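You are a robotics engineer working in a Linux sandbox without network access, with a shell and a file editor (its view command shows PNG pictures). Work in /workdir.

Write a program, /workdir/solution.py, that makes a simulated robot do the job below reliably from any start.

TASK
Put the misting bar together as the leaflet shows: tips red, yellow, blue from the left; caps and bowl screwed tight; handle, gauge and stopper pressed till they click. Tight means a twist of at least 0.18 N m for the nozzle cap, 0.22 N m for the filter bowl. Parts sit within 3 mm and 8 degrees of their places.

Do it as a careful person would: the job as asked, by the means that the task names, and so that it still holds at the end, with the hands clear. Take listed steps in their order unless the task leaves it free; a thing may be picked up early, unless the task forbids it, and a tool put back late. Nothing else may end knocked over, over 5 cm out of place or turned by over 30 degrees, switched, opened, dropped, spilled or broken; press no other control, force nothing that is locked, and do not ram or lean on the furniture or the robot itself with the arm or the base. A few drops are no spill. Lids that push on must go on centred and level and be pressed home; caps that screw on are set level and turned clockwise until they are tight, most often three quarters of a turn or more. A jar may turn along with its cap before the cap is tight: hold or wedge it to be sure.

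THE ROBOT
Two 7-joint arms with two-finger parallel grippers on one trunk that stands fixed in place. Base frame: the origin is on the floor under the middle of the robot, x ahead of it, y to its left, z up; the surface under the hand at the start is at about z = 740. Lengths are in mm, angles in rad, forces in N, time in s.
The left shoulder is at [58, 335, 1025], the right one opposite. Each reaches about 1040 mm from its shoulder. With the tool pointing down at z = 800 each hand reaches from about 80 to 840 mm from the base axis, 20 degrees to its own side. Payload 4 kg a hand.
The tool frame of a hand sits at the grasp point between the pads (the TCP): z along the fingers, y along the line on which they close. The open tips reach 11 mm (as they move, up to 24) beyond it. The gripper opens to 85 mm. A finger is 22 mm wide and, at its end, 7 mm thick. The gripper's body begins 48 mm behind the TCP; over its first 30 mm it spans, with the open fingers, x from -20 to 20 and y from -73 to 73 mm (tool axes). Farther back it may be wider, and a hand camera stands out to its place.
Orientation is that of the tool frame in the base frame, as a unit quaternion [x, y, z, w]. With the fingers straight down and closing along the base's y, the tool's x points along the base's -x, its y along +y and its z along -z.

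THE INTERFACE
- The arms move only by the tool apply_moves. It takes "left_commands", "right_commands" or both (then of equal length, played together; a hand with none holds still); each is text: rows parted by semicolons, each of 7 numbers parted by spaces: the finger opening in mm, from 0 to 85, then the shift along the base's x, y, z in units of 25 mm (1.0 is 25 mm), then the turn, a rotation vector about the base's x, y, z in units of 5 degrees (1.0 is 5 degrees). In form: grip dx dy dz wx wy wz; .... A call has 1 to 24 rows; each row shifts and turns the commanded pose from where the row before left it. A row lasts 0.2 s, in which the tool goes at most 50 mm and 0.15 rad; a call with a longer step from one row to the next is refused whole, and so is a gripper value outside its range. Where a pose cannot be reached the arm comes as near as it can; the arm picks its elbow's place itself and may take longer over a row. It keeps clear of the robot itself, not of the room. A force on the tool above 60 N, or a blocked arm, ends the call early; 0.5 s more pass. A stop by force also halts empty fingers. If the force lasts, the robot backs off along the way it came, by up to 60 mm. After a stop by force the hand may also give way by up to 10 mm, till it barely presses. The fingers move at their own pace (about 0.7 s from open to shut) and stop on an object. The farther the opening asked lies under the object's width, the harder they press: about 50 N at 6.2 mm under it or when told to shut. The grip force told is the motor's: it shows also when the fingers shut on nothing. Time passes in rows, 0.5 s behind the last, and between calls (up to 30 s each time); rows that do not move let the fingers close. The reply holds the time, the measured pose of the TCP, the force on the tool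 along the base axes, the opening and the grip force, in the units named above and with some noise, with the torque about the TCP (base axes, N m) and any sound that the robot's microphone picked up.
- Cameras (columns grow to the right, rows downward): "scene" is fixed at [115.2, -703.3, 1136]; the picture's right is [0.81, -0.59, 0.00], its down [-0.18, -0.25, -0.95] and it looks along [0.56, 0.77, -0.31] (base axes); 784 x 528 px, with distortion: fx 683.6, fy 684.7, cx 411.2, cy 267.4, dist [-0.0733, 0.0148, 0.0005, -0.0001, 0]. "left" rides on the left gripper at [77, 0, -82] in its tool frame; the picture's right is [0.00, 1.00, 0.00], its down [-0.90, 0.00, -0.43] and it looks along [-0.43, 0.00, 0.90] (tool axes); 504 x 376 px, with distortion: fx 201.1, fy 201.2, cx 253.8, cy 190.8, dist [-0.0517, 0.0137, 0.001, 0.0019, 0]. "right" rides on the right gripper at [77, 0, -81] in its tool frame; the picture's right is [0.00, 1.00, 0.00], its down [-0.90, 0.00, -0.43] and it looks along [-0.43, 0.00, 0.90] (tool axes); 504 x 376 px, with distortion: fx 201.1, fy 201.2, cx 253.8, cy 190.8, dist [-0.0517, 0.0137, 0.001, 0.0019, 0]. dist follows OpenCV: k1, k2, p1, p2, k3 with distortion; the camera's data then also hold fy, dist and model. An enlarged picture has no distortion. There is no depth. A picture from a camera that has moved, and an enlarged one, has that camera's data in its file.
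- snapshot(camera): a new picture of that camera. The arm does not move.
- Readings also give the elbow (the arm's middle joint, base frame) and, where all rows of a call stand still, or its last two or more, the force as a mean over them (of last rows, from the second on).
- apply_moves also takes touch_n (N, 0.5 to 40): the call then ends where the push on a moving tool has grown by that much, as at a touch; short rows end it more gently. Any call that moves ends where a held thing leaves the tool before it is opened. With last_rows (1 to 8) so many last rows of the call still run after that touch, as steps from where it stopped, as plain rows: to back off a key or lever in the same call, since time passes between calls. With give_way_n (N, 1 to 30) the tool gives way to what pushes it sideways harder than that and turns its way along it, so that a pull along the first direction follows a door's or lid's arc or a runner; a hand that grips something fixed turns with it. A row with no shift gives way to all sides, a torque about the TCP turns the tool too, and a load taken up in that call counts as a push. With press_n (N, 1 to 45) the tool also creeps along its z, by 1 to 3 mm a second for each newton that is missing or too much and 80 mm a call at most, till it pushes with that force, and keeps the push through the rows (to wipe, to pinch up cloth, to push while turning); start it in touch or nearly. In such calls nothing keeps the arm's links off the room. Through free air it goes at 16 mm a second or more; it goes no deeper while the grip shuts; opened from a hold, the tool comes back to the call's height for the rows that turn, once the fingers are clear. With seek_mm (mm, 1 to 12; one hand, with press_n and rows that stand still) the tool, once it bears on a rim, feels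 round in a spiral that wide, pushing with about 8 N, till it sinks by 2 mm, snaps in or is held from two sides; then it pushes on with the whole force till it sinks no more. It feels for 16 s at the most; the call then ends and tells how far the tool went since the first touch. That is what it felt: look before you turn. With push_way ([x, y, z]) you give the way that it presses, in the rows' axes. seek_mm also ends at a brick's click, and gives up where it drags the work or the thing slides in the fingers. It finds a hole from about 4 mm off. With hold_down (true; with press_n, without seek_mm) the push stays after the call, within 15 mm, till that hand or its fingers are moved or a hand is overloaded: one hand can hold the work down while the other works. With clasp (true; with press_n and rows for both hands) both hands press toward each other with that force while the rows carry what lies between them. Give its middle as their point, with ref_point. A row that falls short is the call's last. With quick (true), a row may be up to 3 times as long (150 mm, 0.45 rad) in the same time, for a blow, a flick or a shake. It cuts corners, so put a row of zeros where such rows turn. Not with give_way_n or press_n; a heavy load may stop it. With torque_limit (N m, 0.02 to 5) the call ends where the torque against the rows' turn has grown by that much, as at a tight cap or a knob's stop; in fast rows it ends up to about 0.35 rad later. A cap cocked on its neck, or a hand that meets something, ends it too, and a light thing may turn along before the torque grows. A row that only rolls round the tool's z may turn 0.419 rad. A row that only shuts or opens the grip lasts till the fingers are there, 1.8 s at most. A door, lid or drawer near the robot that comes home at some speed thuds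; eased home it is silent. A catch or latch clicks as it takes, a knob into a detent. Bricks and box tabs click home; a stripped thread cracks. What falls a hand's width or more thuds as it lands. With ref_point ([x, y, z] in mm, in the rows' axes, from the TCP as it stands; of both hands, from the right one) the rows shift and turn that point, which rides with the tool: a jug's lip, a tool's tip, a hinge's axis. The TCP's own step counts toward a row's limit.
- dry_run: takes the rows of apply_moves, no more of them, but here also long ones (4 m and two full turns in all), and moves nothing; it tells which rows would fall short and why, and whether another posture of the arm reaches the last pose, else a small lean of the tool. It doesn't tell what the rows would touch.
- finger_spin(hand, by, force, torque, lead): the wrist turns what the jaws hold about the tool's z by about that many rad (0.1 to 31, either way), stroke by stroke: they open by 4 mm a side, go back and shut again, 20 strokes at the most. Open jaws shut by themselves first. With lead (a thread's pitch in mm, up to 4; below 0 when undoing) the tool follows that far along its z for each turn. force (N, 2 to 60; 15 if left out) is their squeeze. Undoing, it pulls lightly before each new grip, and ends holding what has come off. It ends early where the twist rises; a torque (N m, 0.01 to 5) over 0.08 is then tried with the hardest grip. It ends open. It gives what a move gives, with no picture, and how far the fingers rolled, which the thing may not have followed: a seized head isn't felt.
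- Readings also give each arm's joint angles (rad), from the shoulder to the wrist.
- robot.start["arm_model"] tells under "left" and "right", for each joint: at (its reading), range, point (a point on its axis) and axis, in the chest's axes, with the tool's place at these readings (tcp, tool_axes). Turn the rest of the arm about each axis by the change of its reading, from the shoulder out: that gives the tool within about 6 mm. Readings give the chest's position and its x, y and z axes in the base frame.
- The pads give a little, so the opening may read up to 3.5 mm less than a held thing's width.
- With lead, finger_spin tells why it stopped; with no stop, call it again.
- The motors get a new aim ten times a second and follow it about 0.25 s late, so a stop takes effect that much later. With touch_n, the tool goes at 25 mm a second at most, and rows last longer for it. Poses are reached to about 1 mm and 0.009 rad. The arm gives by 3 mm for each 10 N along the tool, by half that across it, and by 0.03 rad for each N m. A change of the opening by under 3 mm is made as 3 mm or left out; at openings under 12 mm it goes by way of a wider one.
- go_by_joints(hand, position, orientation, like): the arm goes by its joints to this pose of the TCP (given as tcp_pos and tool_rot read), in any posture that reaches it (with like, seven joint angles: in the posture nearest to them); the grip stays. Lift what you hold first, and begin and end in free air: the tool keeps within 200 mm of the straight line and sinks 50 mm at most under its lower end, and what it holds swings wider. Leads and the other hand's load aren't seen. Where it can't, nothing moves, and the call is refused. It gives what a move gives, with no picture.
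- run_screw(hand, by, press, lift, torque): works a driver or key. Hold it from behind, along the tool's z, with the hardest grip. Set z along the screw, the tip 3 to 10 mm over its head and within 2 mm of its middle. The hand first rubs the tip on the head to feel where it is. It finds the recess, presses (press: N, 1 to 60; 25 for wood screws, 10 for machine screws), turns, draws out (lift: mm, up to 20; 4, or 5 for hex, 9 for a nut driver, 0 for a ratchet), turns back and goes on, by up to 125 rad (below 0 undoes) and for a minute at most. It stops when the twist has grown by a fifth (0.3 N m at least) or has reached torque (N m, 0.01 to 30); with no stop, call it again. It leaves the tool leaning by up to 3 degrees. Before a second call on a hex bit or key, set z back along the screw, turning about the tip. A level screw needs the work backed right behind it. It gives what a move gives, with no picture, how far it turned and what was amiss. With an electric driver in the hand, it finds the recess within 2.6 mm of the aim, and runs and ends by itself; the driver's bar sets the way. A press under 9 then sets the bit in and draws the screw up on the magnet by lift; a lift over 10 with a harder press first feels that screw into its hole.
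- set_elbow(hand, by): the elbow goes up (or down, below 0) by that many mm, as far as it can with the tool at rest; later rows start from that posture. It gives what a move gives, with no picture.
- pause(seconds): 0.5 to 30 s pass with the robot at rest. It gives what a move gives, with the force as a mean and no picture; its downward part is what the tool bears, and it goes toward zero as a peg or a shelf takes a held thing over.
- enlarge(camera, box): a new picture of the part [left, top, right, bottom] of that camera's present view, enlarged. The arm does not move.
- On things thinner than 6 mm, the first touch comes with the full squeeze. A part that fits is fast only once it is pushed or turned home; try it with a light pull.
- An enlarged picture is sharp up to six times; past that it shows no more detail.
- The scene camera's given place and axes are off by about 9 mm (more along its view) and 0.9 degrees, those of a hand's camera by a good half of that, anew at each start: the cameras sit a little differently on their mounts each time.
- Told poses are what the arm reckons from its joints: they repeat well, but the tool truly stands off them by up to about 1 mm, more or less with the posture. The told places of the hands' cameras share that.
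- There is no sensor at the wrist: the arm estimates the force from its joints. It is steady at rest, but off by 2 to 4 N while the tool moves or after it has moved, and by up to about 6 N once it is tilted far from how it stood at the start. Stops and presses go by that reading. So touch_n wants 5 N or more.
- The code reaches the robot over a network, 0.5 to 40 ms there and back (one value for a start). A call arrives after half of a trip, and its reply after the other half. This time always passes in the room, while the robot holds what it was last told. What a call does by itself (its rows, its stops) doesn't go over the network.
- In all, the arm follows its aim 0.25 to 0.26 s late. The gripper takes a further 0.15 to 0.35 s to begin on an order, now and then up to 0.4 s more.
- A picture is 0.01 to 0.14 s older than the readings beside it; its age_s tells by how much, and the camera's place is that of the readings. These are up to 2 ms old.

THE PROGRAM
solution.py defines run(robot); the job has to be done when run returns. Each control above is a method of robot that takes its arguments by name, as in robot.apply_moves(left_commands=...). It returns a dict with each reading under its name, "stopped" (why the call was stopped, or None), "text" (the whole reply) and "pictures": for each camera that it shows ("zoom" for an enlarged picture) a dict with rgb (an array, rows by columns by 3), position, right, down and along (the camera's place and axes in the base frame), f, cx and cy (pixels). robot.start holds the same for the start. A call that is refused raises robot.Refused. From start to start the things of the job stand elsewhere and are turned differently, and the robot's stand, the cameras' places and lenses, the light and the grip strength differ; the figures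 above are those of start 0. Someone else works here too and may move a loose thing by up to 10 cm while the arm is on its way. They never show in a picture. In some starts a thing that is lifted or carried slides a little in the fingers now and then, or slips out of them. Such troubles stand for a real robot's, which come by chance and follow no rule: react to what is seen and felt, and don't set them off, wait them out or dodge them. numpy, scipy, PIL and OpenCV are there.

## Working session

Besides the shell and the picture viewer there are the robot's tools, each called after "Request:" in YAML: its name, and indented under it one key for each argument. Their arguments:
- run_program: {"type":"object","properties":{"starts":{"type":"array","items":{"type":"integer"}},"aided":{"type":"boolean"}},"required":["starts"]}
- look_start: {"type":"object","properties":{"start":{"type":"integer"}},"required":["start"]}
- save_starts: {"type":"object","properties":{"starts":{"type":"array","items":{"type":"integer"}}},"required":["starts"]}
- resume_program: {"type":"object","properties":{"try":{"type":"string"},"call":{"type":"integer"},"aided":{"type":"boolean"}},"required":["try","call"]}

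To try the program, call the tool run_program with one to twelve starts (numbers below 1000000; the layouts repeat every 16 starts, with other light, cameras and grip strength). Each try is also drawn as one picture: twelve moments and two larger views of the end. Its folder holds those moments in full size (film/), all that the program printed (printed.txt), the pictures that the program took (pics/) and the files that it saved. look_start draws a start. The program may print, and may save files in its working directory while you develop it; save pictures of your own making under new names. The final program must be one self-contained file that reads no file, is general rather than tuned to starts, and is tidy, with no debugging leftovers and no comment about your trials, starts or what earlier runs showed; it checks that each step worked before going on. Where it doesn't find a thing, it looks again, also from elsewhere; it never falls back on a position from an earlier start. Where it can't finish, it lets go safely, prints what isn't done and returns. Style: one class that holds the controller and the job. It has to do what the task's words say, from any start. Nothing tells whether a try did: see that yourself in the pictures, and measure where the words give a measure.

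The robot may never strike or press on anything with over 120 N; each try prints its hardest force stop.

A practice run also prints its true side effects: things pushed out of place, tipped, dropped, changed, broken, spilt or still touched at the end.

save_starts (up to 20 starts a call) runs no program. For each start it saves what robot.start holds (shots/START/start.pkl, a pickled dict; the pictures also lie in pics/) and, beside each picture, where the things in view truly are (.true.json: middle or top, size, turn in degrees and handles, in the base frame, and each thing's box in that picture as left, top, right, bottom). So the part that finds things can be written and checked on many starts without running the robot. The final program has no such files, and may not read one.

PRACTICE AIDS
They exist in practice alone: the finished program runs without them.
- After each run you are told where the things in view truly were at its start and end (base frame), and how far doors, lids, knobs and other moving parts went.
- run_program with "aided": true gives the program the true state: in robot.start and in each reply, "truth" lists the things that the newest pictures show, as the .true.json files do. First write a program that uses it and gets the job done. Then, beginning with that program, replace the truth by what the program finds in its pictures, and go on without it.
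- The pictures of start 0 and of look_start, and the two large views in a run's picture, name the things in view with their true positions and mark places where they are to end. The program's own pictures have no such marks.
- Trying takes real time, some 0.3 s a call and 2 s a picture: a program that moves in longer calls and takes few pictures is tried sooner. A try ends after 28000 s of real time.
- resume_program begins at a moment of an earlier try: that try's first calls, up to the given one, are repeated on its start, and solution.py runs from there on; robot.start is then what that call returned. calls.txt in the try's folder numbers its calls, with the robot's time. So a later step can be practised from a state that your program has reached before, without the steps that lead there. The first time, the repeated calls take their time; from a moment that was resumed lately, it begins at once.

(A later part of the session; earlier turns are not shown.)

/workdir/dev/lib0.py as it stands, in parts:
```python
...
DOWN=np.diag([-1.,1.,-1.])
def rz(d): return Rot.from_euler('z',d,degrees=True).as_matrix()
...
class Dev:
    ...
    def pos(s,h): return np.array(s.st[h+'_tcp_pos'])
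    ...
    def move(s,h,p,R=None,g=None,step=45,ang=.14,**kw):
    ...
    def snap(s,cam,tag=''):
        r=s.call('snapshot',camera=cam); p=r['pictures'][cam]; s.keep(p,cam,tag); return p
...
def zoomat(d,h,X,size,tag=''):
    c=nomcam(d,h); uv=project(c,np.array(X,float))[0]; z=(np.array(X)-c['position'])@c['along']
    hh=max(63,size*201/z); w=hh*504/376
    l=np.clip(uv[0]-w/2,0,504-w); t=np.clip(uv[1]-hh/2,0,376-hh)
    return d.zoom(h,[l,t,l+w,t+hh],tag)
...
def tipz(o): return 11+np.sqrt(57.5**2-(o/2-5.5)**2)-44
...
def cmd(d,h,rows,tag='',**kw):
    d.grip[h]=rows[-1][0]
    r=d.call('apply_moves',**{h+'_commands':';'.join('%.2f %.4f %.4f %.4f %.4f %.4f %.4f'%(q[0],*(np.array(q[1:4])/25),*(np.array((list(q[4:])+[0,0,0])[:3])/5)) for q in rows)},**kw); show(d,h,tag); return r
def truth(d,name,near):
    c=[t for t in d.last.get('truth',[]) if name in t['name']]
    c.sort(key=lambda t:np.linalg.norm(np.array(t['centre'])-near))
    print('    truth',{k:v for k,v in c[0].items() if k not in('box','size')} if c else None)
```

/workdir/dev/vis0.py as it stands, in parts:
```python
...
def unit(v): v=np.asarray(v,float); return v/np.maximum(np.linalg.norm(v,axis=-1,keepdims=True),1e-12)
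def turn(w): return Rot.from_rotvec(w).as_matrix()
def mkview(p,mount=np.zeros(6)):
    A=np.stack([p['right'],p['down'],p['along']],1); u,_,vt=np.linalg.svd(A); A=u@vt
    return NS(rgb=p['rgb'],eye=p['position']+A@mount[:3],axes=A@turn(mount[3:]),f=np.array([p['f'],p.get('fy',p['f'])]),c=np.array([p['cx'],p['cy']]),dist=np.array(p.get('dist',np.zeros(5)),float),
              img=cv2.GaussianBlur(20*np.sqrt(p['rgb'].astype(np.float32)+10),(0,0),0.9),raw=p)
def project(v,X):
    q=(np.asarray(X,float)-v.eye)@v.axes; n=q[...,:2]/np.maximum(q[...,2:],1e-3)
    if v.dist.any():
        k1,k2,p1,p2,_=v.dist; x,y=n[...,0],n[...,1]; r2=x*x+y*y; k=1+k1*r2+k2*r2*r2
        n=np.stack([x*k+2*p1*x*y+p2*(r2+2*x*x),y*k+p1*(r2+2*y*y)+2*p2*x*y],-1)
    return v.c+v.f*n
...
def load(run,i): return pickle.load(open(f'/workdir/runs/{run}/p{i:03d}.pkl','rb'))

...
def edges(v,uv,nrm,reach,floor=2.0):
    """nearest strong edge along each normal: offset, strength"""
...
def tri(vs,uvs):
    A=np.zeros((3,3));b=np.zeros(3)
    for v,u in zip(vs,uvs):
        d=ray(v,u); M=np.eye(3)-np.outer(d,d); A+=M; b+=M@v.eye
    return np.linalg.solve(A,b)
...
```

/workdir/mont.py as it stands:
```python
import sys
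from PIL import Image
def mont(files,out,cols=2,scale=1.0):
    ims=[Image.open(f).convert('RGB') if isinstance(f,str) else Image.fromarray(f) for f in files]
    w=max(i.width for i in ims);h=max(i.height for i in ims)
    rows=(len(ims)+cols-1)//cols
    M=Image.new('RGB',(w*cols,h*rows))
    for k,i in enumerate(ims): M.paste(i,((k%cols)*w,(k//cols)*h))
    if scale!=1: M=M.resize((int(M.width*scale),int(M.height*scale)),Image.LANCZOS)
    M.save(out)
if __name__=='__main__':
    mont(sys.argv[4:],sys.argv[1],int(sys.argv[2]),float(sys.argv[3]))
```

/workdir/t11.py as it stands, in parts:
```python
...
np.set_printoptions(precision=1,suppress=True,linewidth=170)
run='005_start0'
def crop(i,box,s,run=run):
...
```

View /workdir/v/a.png

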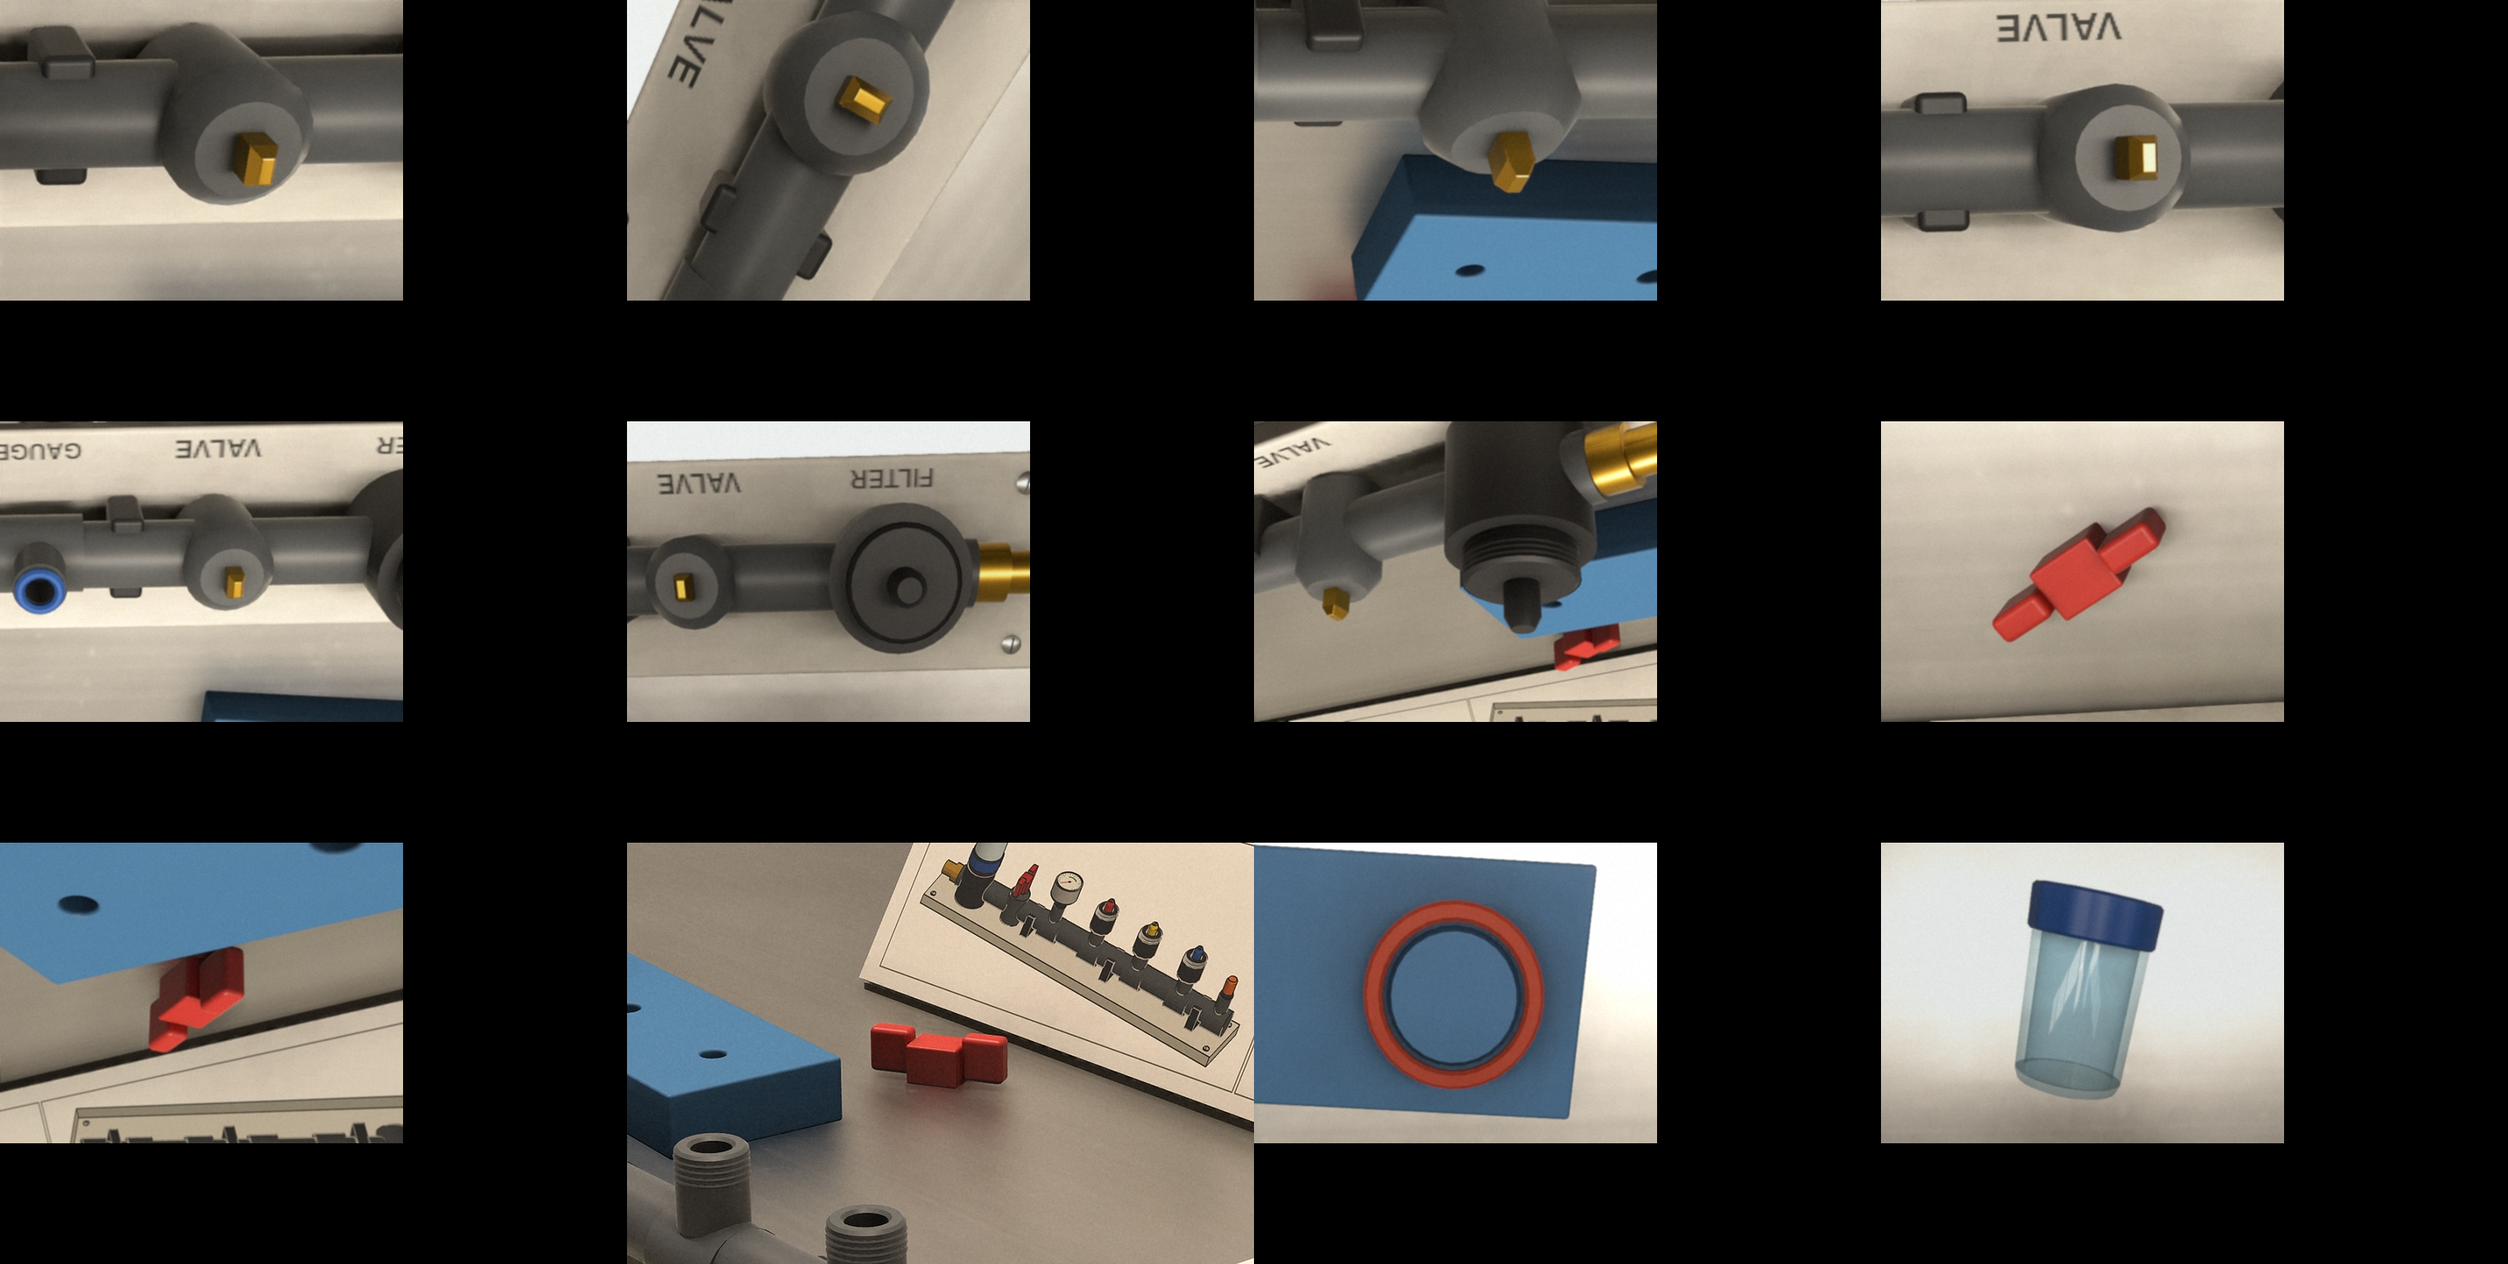

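```bash
cd /workdir && cat > t12.py <<'EOF'
import sys; sys.path.insert(0,'dev')
from vis0 import *
from mont import mont
np.set_printoptions(precision=2,suppress=True,linewidth=170)
M={'right':np.r_[5.47,.57,-4.5,np.radians([.43,.24,-1.06])],'left':np.r_[.45,1.43,0,np.radians([.21,.46,-.5])]}
# block: (cy, z0, z1, hx0, hy0, hx1, hy1)
def corners(b):
    cy,z0,z1,a0,b0,a1,b1=b
    return np.array([[sx*a,cy+sy*bb,z] for z,a,bb in((z0,a0,b0),(z1,a1,b1)) for sx,sy in((1,1),(-1,1),(-1,-1),(1,-1))])
ED=[(i,(i+1)%4) for i in range(4)]+[(4+i,4+(i+1)%4) for i in range(4)]+[(i,i+4) for i in range(4)]
def ins(B,X):
    o=np.zeros(X.shape[:-1],bool)
    for cy,z0,z1,a0,b0,a1,b1 in B:
        t=(X[...,2]-z0)/(z1-z0); o|=(t>0)&(t<1)&(abs(X[...,0])<a0+t*(a1-a0)-.05)&(abs(X[...,1]-cy)<b0+t*(b1-b0)-.05)
    return o
def outl(B,eye):
    ids=[]
    for k,b in enumerate(B):
        C=corners(b)
        for i,j in ED:
            L=np.linalg.norm(C[i]-C[j]); n=max(1,int(L/.7))
            for t in (np.arange(n)+.5)/n:
                if min(t,1-t)*L>.8: ids.append((k,i,j,t))
    ids=np.array(ids); X,T=pts(B,ids)
    hid=ins(B,X[:,None]+unit(eye-X)[:,None]*(60*np.linspace(.07,1,50)**2)[:,None]).any(1)
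    return ids[~hid]
def pts(B,ids):
    C=np.array([corners(b) for b in B]); k,i,j=ids[:,:3].astype(int).T
    return C[k,i]+ids[:,3:]*(C[k,j]-C[k,i]),unit(C[k,j]-C[k,i])
def fit(ps,fn,x0,sig,reaches):
    x=np.array(x0,float);x0=x.copy();sig=np.array(sig,float); vs=[mkview(p,M.get(p['cam'],np.zeros(6))) for p in ps]
    def model(x,i): return fn(x[7+2*len(ps):]),turn([0,0,np.radians(x[3])]),x[:3]
    for reach in reaches:
        MM=[]
        for i,v in enumerate(vs):
            B,R,t=model(x,i); ids=outl(B,R.T@(v.eye-t)); X,T=pts(B,ids); uv=project(v,X@R.T+t)+x[7+2*i:9+2*i]; nrm=unit((project(v,(X+.1*T)@R.T+t)+x[7+2*i:9+2*i]-uv)[:,::-1]*[1,-1])
            off,st=edges(v,uv,nrm,reach); k=st>0; MM.append(((uv+nrm*off[:,None])[k],nrm[k],ids[k],np.sqrt(np.minimum(st[k],15)/15)))
        def res(x):
            o=[]
            for i,(v,(uv,nrm,ids,w)) in enumerate(zip(vs,MM)):
                B,R,t=model(x,i); o.append(w*((project(v,pts(B,ids)[0]@R.T+t)+x[7+2*i:9+2*i]-uv)*nrm).sum(1))
            return np.concatenate(o)
        for it in range(3):
            r=res(x); J=np.stack([(res(x+np.eye(len(x))[i]*1e-3)-r)/1e-3 for i in range(len(x))],1); w=1/(1+(r/(reach*.3))**2)/9
            H=J.T@(J*w[:,None])+np.diag(1/sig**2); x=x-np.linalg.solve(H,J.T@(w*r)+(x-x0)/sig**2)
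    print(np.median(abs(r)),x[:4],x[7:7+2*len(ps)],x[7+2*len(ps):])
    ims=[]
    for i,v in enumerate(vs):
        B,R,t=model(x,i); X=pts(B,outl(B,R.T@(v.eye-t)))[0]; uv=project(v,X@R.T+t)+x[7+2*i:9+2*i]; c=uv.mean(0).astype(int); s=3; W=75 if fn is stem else 100
        im=cv2.resize(np.pad(v.rgb,((W,W),(W,W),(0,0)))[c[1]:c[1]+2*W,c[0]:c[0]+2*W],None,fx=s,fy=s,interpolation=cv2.INTER_CUBIC)
        for u in (uv-c+W+.5)*s-.5: cv2.circle(im,(int(u[0]*16),int(u[1]*16)),12,(0,255,0),-1,cv2.LINE_AA,4)
        ims.append(im)
    return ims
def stem(q): return [(0,-q[0],-q[1],q[2],q[3],q[2],q[3]),(0,-q[1],0,q[2],q[3],q[4],q[5])]
def handle(q): return [(0,0,q[0],q[1],q[2],q[1],q[2])]+[(s*(q[3]+q[4])/2,q[5],19,q[6],(q[4]-q[3])/2,q[6],(q[4]-q[3])/2) for s in(1,-1)]
ps=[load('005_start0',i) for i in (38,42,58,62,68)]
vs=[mkview(p,M['left']) for p in ps]
top=[(264/.8,172/.8),((868-627)/.8,102/.8),((1516-1254)/.8,182/.8),((2149-1881)/.8,157/.8),((683-627)/.8,(588-421)/.8)]
t=tri(vs,top); print(t)
n=len(ps)
ims=fit(ps,stem,list(t)+[1.7,0,0,0]+[*np.concatenate([np.array(u)-project(v,t) for u,v in zip(top,vs)])]+[10,3.5,4,2.8,2.8,1.2],[3,3,3,3,1,1,1]+[3]*2*n+[2,1,1,1,1,1],(8,6,4,3,3,3))
ps=[load('005_start0',i) for i in (76,77,89)]
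vs=[mkview(p,M.get(p['cam'],np.zeros(6))) for p in ps]; t=np.array([786,223,740.])
off=[np.array(u)-project(v,t+[0,0,15]) for u,v in zip([((2076-1881)/.8,(583-421)/.8),(190/.8,(1014-843)/.8),((935-627)/.8,(1042-843)/.8)],vs)]; print(off)
ims+=fit(ps,handle,list(t)+[-148,0,0,0]+[*np.concatenate(off)]+[15,8,10,10,26,6,4],[3,3,.01,3,1,1,1]+[5,5,5,5,50,50]+[2]*7,(8,6,4,3,3,3))
mont(ims,'v/a.png',4,.7)
EOF
python3 t12.py
```

```text
[584.81 205.73 802.96]
0.47113613733223636 [584.81 205.87 803.51   2.38] [-0.45  0.81 -1.01  2.89 -1.46  2.39 -1.12 -0.86  2.94 -1.45] [9.93 3.26 4.45 2.74 2.84 1.21]
[array([3.24, 1.25]), array([-6.02, -3.9 ]), array([-43.46,   2.54])]
0.6489947947199796 [ 785.32  223.12  740.   -147.54] [  2.6   -0.22  -0.96  -4.94 -36.88   4.17] [15.36  7.77  9.58 10.82 25.27  3.47  3.65]
```

View /workdir/v/a.png

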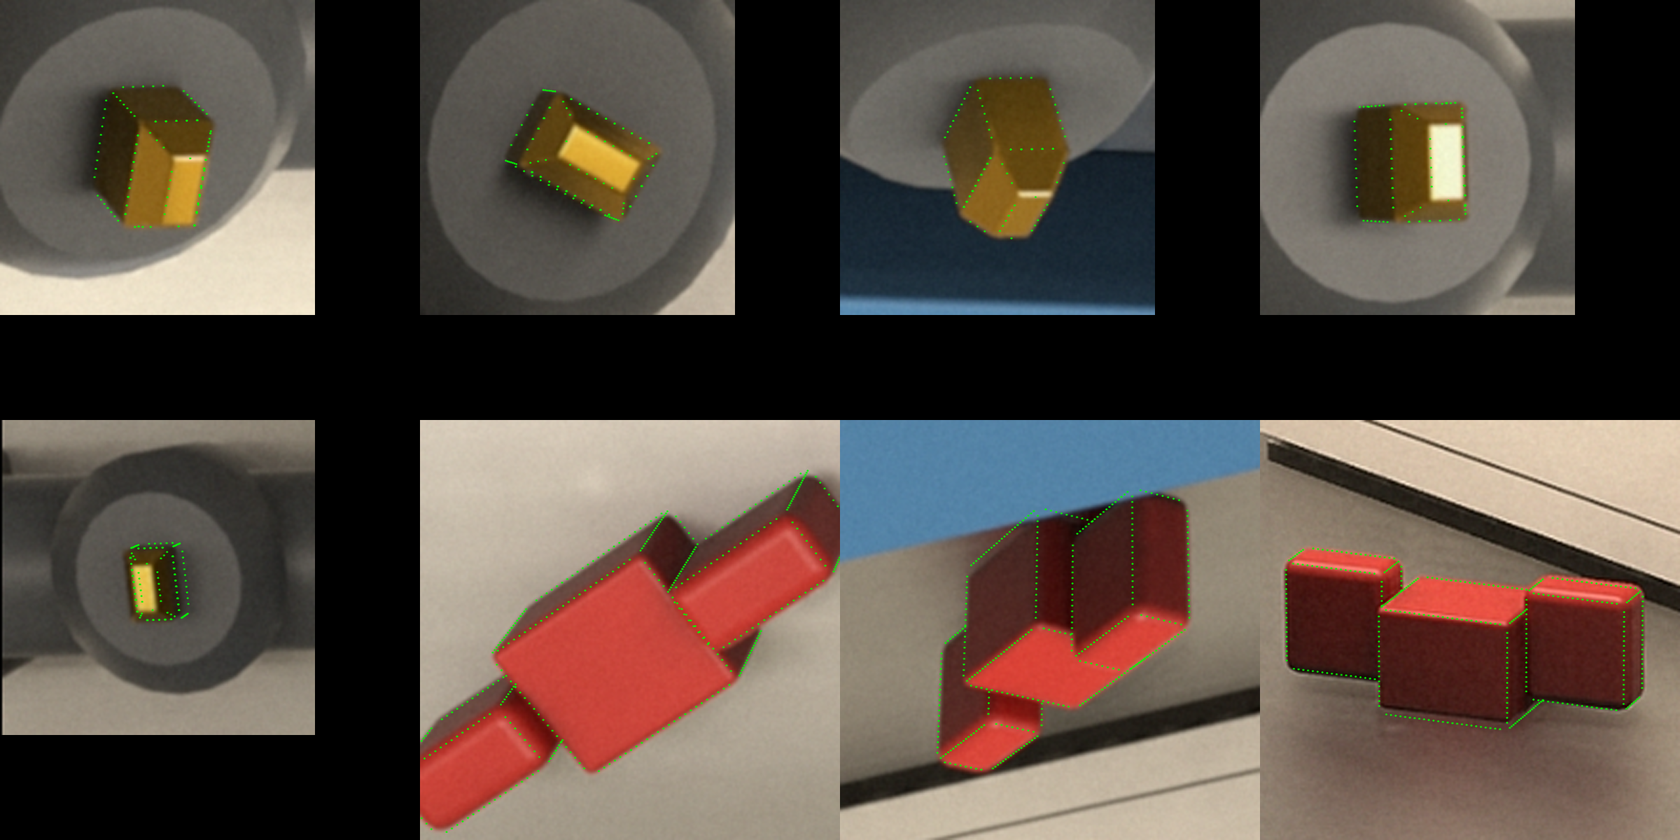

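```bash
cd /workdir && cat > dev/e4.py <<'EOF'
def unit(v): v=np.array(v,float); return v/np.linalg.norm(v)
def toolR(z,x):
    z=unit(z); x=np.array(x,float); x=unit(x-z*(x@z)); return np.stack([x,np.cross(z,x),z],1)
def still(d,h,tag='rest',n=2,**kw): return cmd(d,h,[(d.grip[h],0,0,0)]*n,tag,**kw)
def top_pick(d,h,xy,top,depth,w,sq,R=DOWN,carry=900):
    z=top-depth+tipz(w)
    d.move(h,[*xy,max(z+60,carry)],R,w+14); d.move(h,[*xy,z+30],R); d.move(h,[*xy,z],R,step=15); cmd(d,h,[(w-sq,0,0,0)],'close'); zoomat(d,h,[*xy,top-depth/2],70,'closed')
    d.move(h,[*xy,carry],R); return z
def lower(d,h,mm,step=4,touch=6):
    n=int(mm/step)
    while n>0:
        r=cmd(d,h,[(d.grip[h],0,0,-step)]*min(n,24),'down',touch_n=touch); n-=24
        if r['stopped']: break
    still(d,h)
def release(d,h,g): cmd(d,h,[(g,0,0,0)],'open'); cmd(d,h,[(g,0,0,20)]*3,'up')
N3=np.array([593.4,-84.7]);FI=np.array([582.4,280.8]);GA=np.array([586.8,138.8]);VA=np.array([584.8,205.9]);DR=np.array([595.2,-145.0])
def screw(d,h,name,near,strip):
    g=d.grip[h]
    for i in range(8):
        r=cmd(d,h,[(g,0,0,0,0,0,-15)]*12,'roll',press_n=4,torque_limit=0.12); zoomat(d,h,near,70); truth(d,name,near)
        if r['stopped']: break
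        if i%2==1 or h=='left':
            n=24 if h=='right' else 12
            cmd(d,h,[(g+14,0,0,0)],'open'); cmd(d,h,[(g+14,0,0,0,0,0,15)]*n,'back'); cmd(d,h,[(g,0,0,0)],'shut')
    still(d,h)
    for i in range(10): cmd(d,h,[(g,0,0,0,0,0,-3),(g,0,0,0),(g,0,0,0)],'fine')
    zoomat(d,h,near,70); truth(d,name,near)
    for i in range(strip): cmd(d,h,[(0,0,0,0,0,0,-6),(0,0,0,0),(0,0,0,0)],'hard')
    zoomat(d,h,near,70); truth(d,name,near)
def exp0(d):
    h='right'
    z=top_pick(d,h,(383,-138),768,9,17,3); d.move(h,[*N3,900]); d.move(h,[*N3,z+48+24]); lower(d,h,40); release(d,h,35)
    z=top_pick(d,h,(611,-242),764,11,13,3); d.move(h,[*N3,900]); d.move(h,[*N3,z+70+12]); lower(d,h,40); release(d,h,35)
    z=top_pick(d,h,(434,-225),765,16,33,4,rz(30)@DOWN); d.move(h,[*N3,900]); d.move(h,[*N3,z+64+34]); lower(d,h,60); zoomat(d,h,[*N3,820],70); truth(d,'cap',[*N3,820])
    screw(d,h,'cap',[*N3,820],10); release(d,h,50); zoomat(d,h,[*N3,820],70); truth(d,'cap',[*N3,820])
def push(d,h,name,near):
    for f in (10,20,30,45):
        r=still(d,h,'press %d'%f,6,press_n=f); zoomat(d,h,near,70); truth(d,name,near)
def exp16(d):
    h='left'
    z=top_pick(d,h,(706,384),778,5,48.8,3); d.move(h,[*FI,900]); d.move(h,[*FI,z+55]); zoomat(d,h,[*FI,820],80); truth(d,'ring',[*FI,820]); print('seat at',z+21.7); lower(d,h,40,2); zoomat(d,h,[*FI,805],80); truth(d,'ring',[*FI,820]); release(d,h,60);zoomat(d,h,[*FI,805],80); truth(d,'ring',[*FI,820])
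    z=top_pick(d,h,(441,227),798,16,27.4,3,carry=920); d.move(h,[*FI,920]); d.move(h,[*FI,z+92]); zoomat(d,h,[*FI,835],80); print('seat at',z+68); lower(d,h,40); truth(d,'cartr',[*FI,820]); still(d,h,'press',6,press_n=12); release(d,h,45); zoomat(d,h,[*FI,835],100); truth(d,'cartr',[*FI,820])
    z=top_pick(d,h,(493,350),782,15,42,6.5,carry=950); d.move(h,[*GA,950],rz(-13)@DOWN); d.move(h,[*GA,z+72]); zoomat(d,h,[*GA,820],80); print('foot at ring top at',z+64.3); lower(d,h,40); push(d,h,'gauge',[*GA,820]); release(d,h,60); zoomat(d,h,[*GA,820],80); truth(d,'gauge',[*GA,820])
    z=top_pick(d,h,(785.3,223.1),755,11,15.6,6.5,rz(-147.5+90)@DOWN,carry=860); d.move(h,[700,205,900]); d.move(h,[*VA,900],rz(1.8)@DOWN); d.move(h,[*VA,z+72]); zoomat(d,h,[*VA,810],80); print('foot at stem top at',z+63.5); lower(d,h,40,2); push(d,h,'handle',[*VA,810]); release(d,h,30); zoomat(d,h,[*VA,820],80); truth(d,'handle',[*VA,820])
def tilt_pick(d,h,P,a,theta,w,sq,clear=1.5,cam=1,carry=920):
    a=unit([a[0],a[1],0]); t=np.radians(theta); z=np.array([0,0,-1])*np.cos(t)-a*np.sin(t); R=toolR(z,-a*cam)
    reach=min(14,(P[2]-740-clear-11*np.sin(t))/np.cos(t)); T=np.array(P)+z*(reach-tipz(w)); print('reach',reach)
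    d.move(h,[*(T-z*50)[:2],carry],R,w+12); d.move(h,T-z*50); zoomat(d,h,P,80); d.move(h,T,step=10,touch_n=8); cmd(d,h,[(w-sq,0,0,0)],'close'); zoomat(d,h,P,80)
    d.move(h,[*T[:2],carry]); return T,R
def exp32(d):
    h='left'; foot=np.array([461,587,765.]); a=np.array([np.cos(np.radians(-10)),np.sin(np.radians(-10)),0]); P=foot+a*45
    d.move(h,[*P[:2],900],rz(-10)@DOWN,62); d.move(h,[*P[:2],764-10+tipz(46)],step=25); cmd(d,h,[(42,0,0,0)],'close'); z=d.pos(h)[2]; d.move(h,[*P[:2],830]); zoomat(d,h,[*P[:2],820],120); truth(d,'bowl',P)
    d.move(h,[480,500,830],rz(150)@DOWN); d.move(h,[480,500,z+8]); lower(d,h,16,2); release(d,h,62); d.move(h,[480,500,900],rz(-30)@DOWN); zoomat(d,h,[480,500,760],120); truth(d,'bowl',P)
    t=[t for t in d.last['truth'] if 'bowl' in t['name']][0]; c=np.array(t['centre'],float); c[2]=764; a=rz(t['yaw']-90)[:,0]; print(a)
    P=c+a*18; foot=c-a*38+[0,0,.7]; a=unit(P-foot)
    T,R=tilt_pick(d,h,P,a,45,46,4,carry=900); zoomat(d,h,d.pos(h),120); truth(d,'bowl',P)
    W=Rot.from_rotvec(unit(np.cross(a,[0,0,1]))*np.arccos(a[2])).as_matrix(); R2=W@R; off=W@(T-foot)
    d.move(h,[480,480,960],R2); d.move(h,np.r_[FI,880]+off,R2); zoomat(d,h,[*FI,850],140); truth(d,'bowl',P); d.move(h,np.r_[FI,830]+off,R2); print('off',off); lower(d,h,40); zoomat(d,h,[*FI,830],140); truth(d,'bowl',P)
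    cmd(d,h,[(62,0,0,0)],'open'); d.move(h,d.pos(h)-R2[:,2]*40+[0,0,30]); d.move(h,[*FI,940],rz(150)@DOWN); zoomat(d,h,[*FI,840],140); truth(d,'bowl',P)
    d.move(h,[*FI,880-22+tipz(46)],step=20); cmd(d,h,[(42,0,0,0)],'close'); screw(d,h,'bowl',[*FI,840],10); release(d,h,62)
def exp48(d):
    h='left'; foot=np.array([479.5,268,747.4]); a=rz(15)[:,0]
    d.snap(h); P=foot+a*24
    T,R=tilt_pick(d,h,P,a,45,14.8,6.5,carry=850); zoomat(d,h,d.pos(h),60); truth(d,'stopper',P)
    W=rz(-70)@Rot.from_rotvec(unit(np.cross(a,[0,0,1]))*np.arccos(a[2])).as_matrix(); R2=W@R; off=W@(T-foot)
    d.move('right',[400,-450,1050])
    d.move(h,[480,100,950],R2); d.move(h,np.r_[DR,880]+off,R2); d.move(h,np.r_[DR,812]+off,R2); zoomat(d,h,[*DR,815],60); truth(d,'stopper',P); print('off',off); lower(d,h,40,2)
    for f in (10,20,30,45):
        r=still(d,h,'press %d'%f,6,press_n=f,push_way=[0,0,-1]); zoomat(d,h,[*DR,815],60); truth(d,'stopper',P)
    cmd(d,h,[(30,0,0,0)],'open'); d.move(h,d.pos(h)-R2[:,2]*30+[0,0,20]); zoomat(d,h,[*DR,815],60); truth(d,'stopper',P)
    for i in range(3):
        t=time.time(); r=robot_.dry_run(left_commands='30 %d 0 0 0 0 0'%(i*4)); print(time.time()-t,r['text'])
def run(robot):
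    global robot_; robot_=robot
    t=time.time(); print('begin',time.ctime())
    globals()['exp'+os.getcwd().split('start')[-1]](Dev(robot)); print('end',time.ctime())
EOF
cat dev/lib0.py dev/e4.py > solution.py
```

```text
(no output)
```

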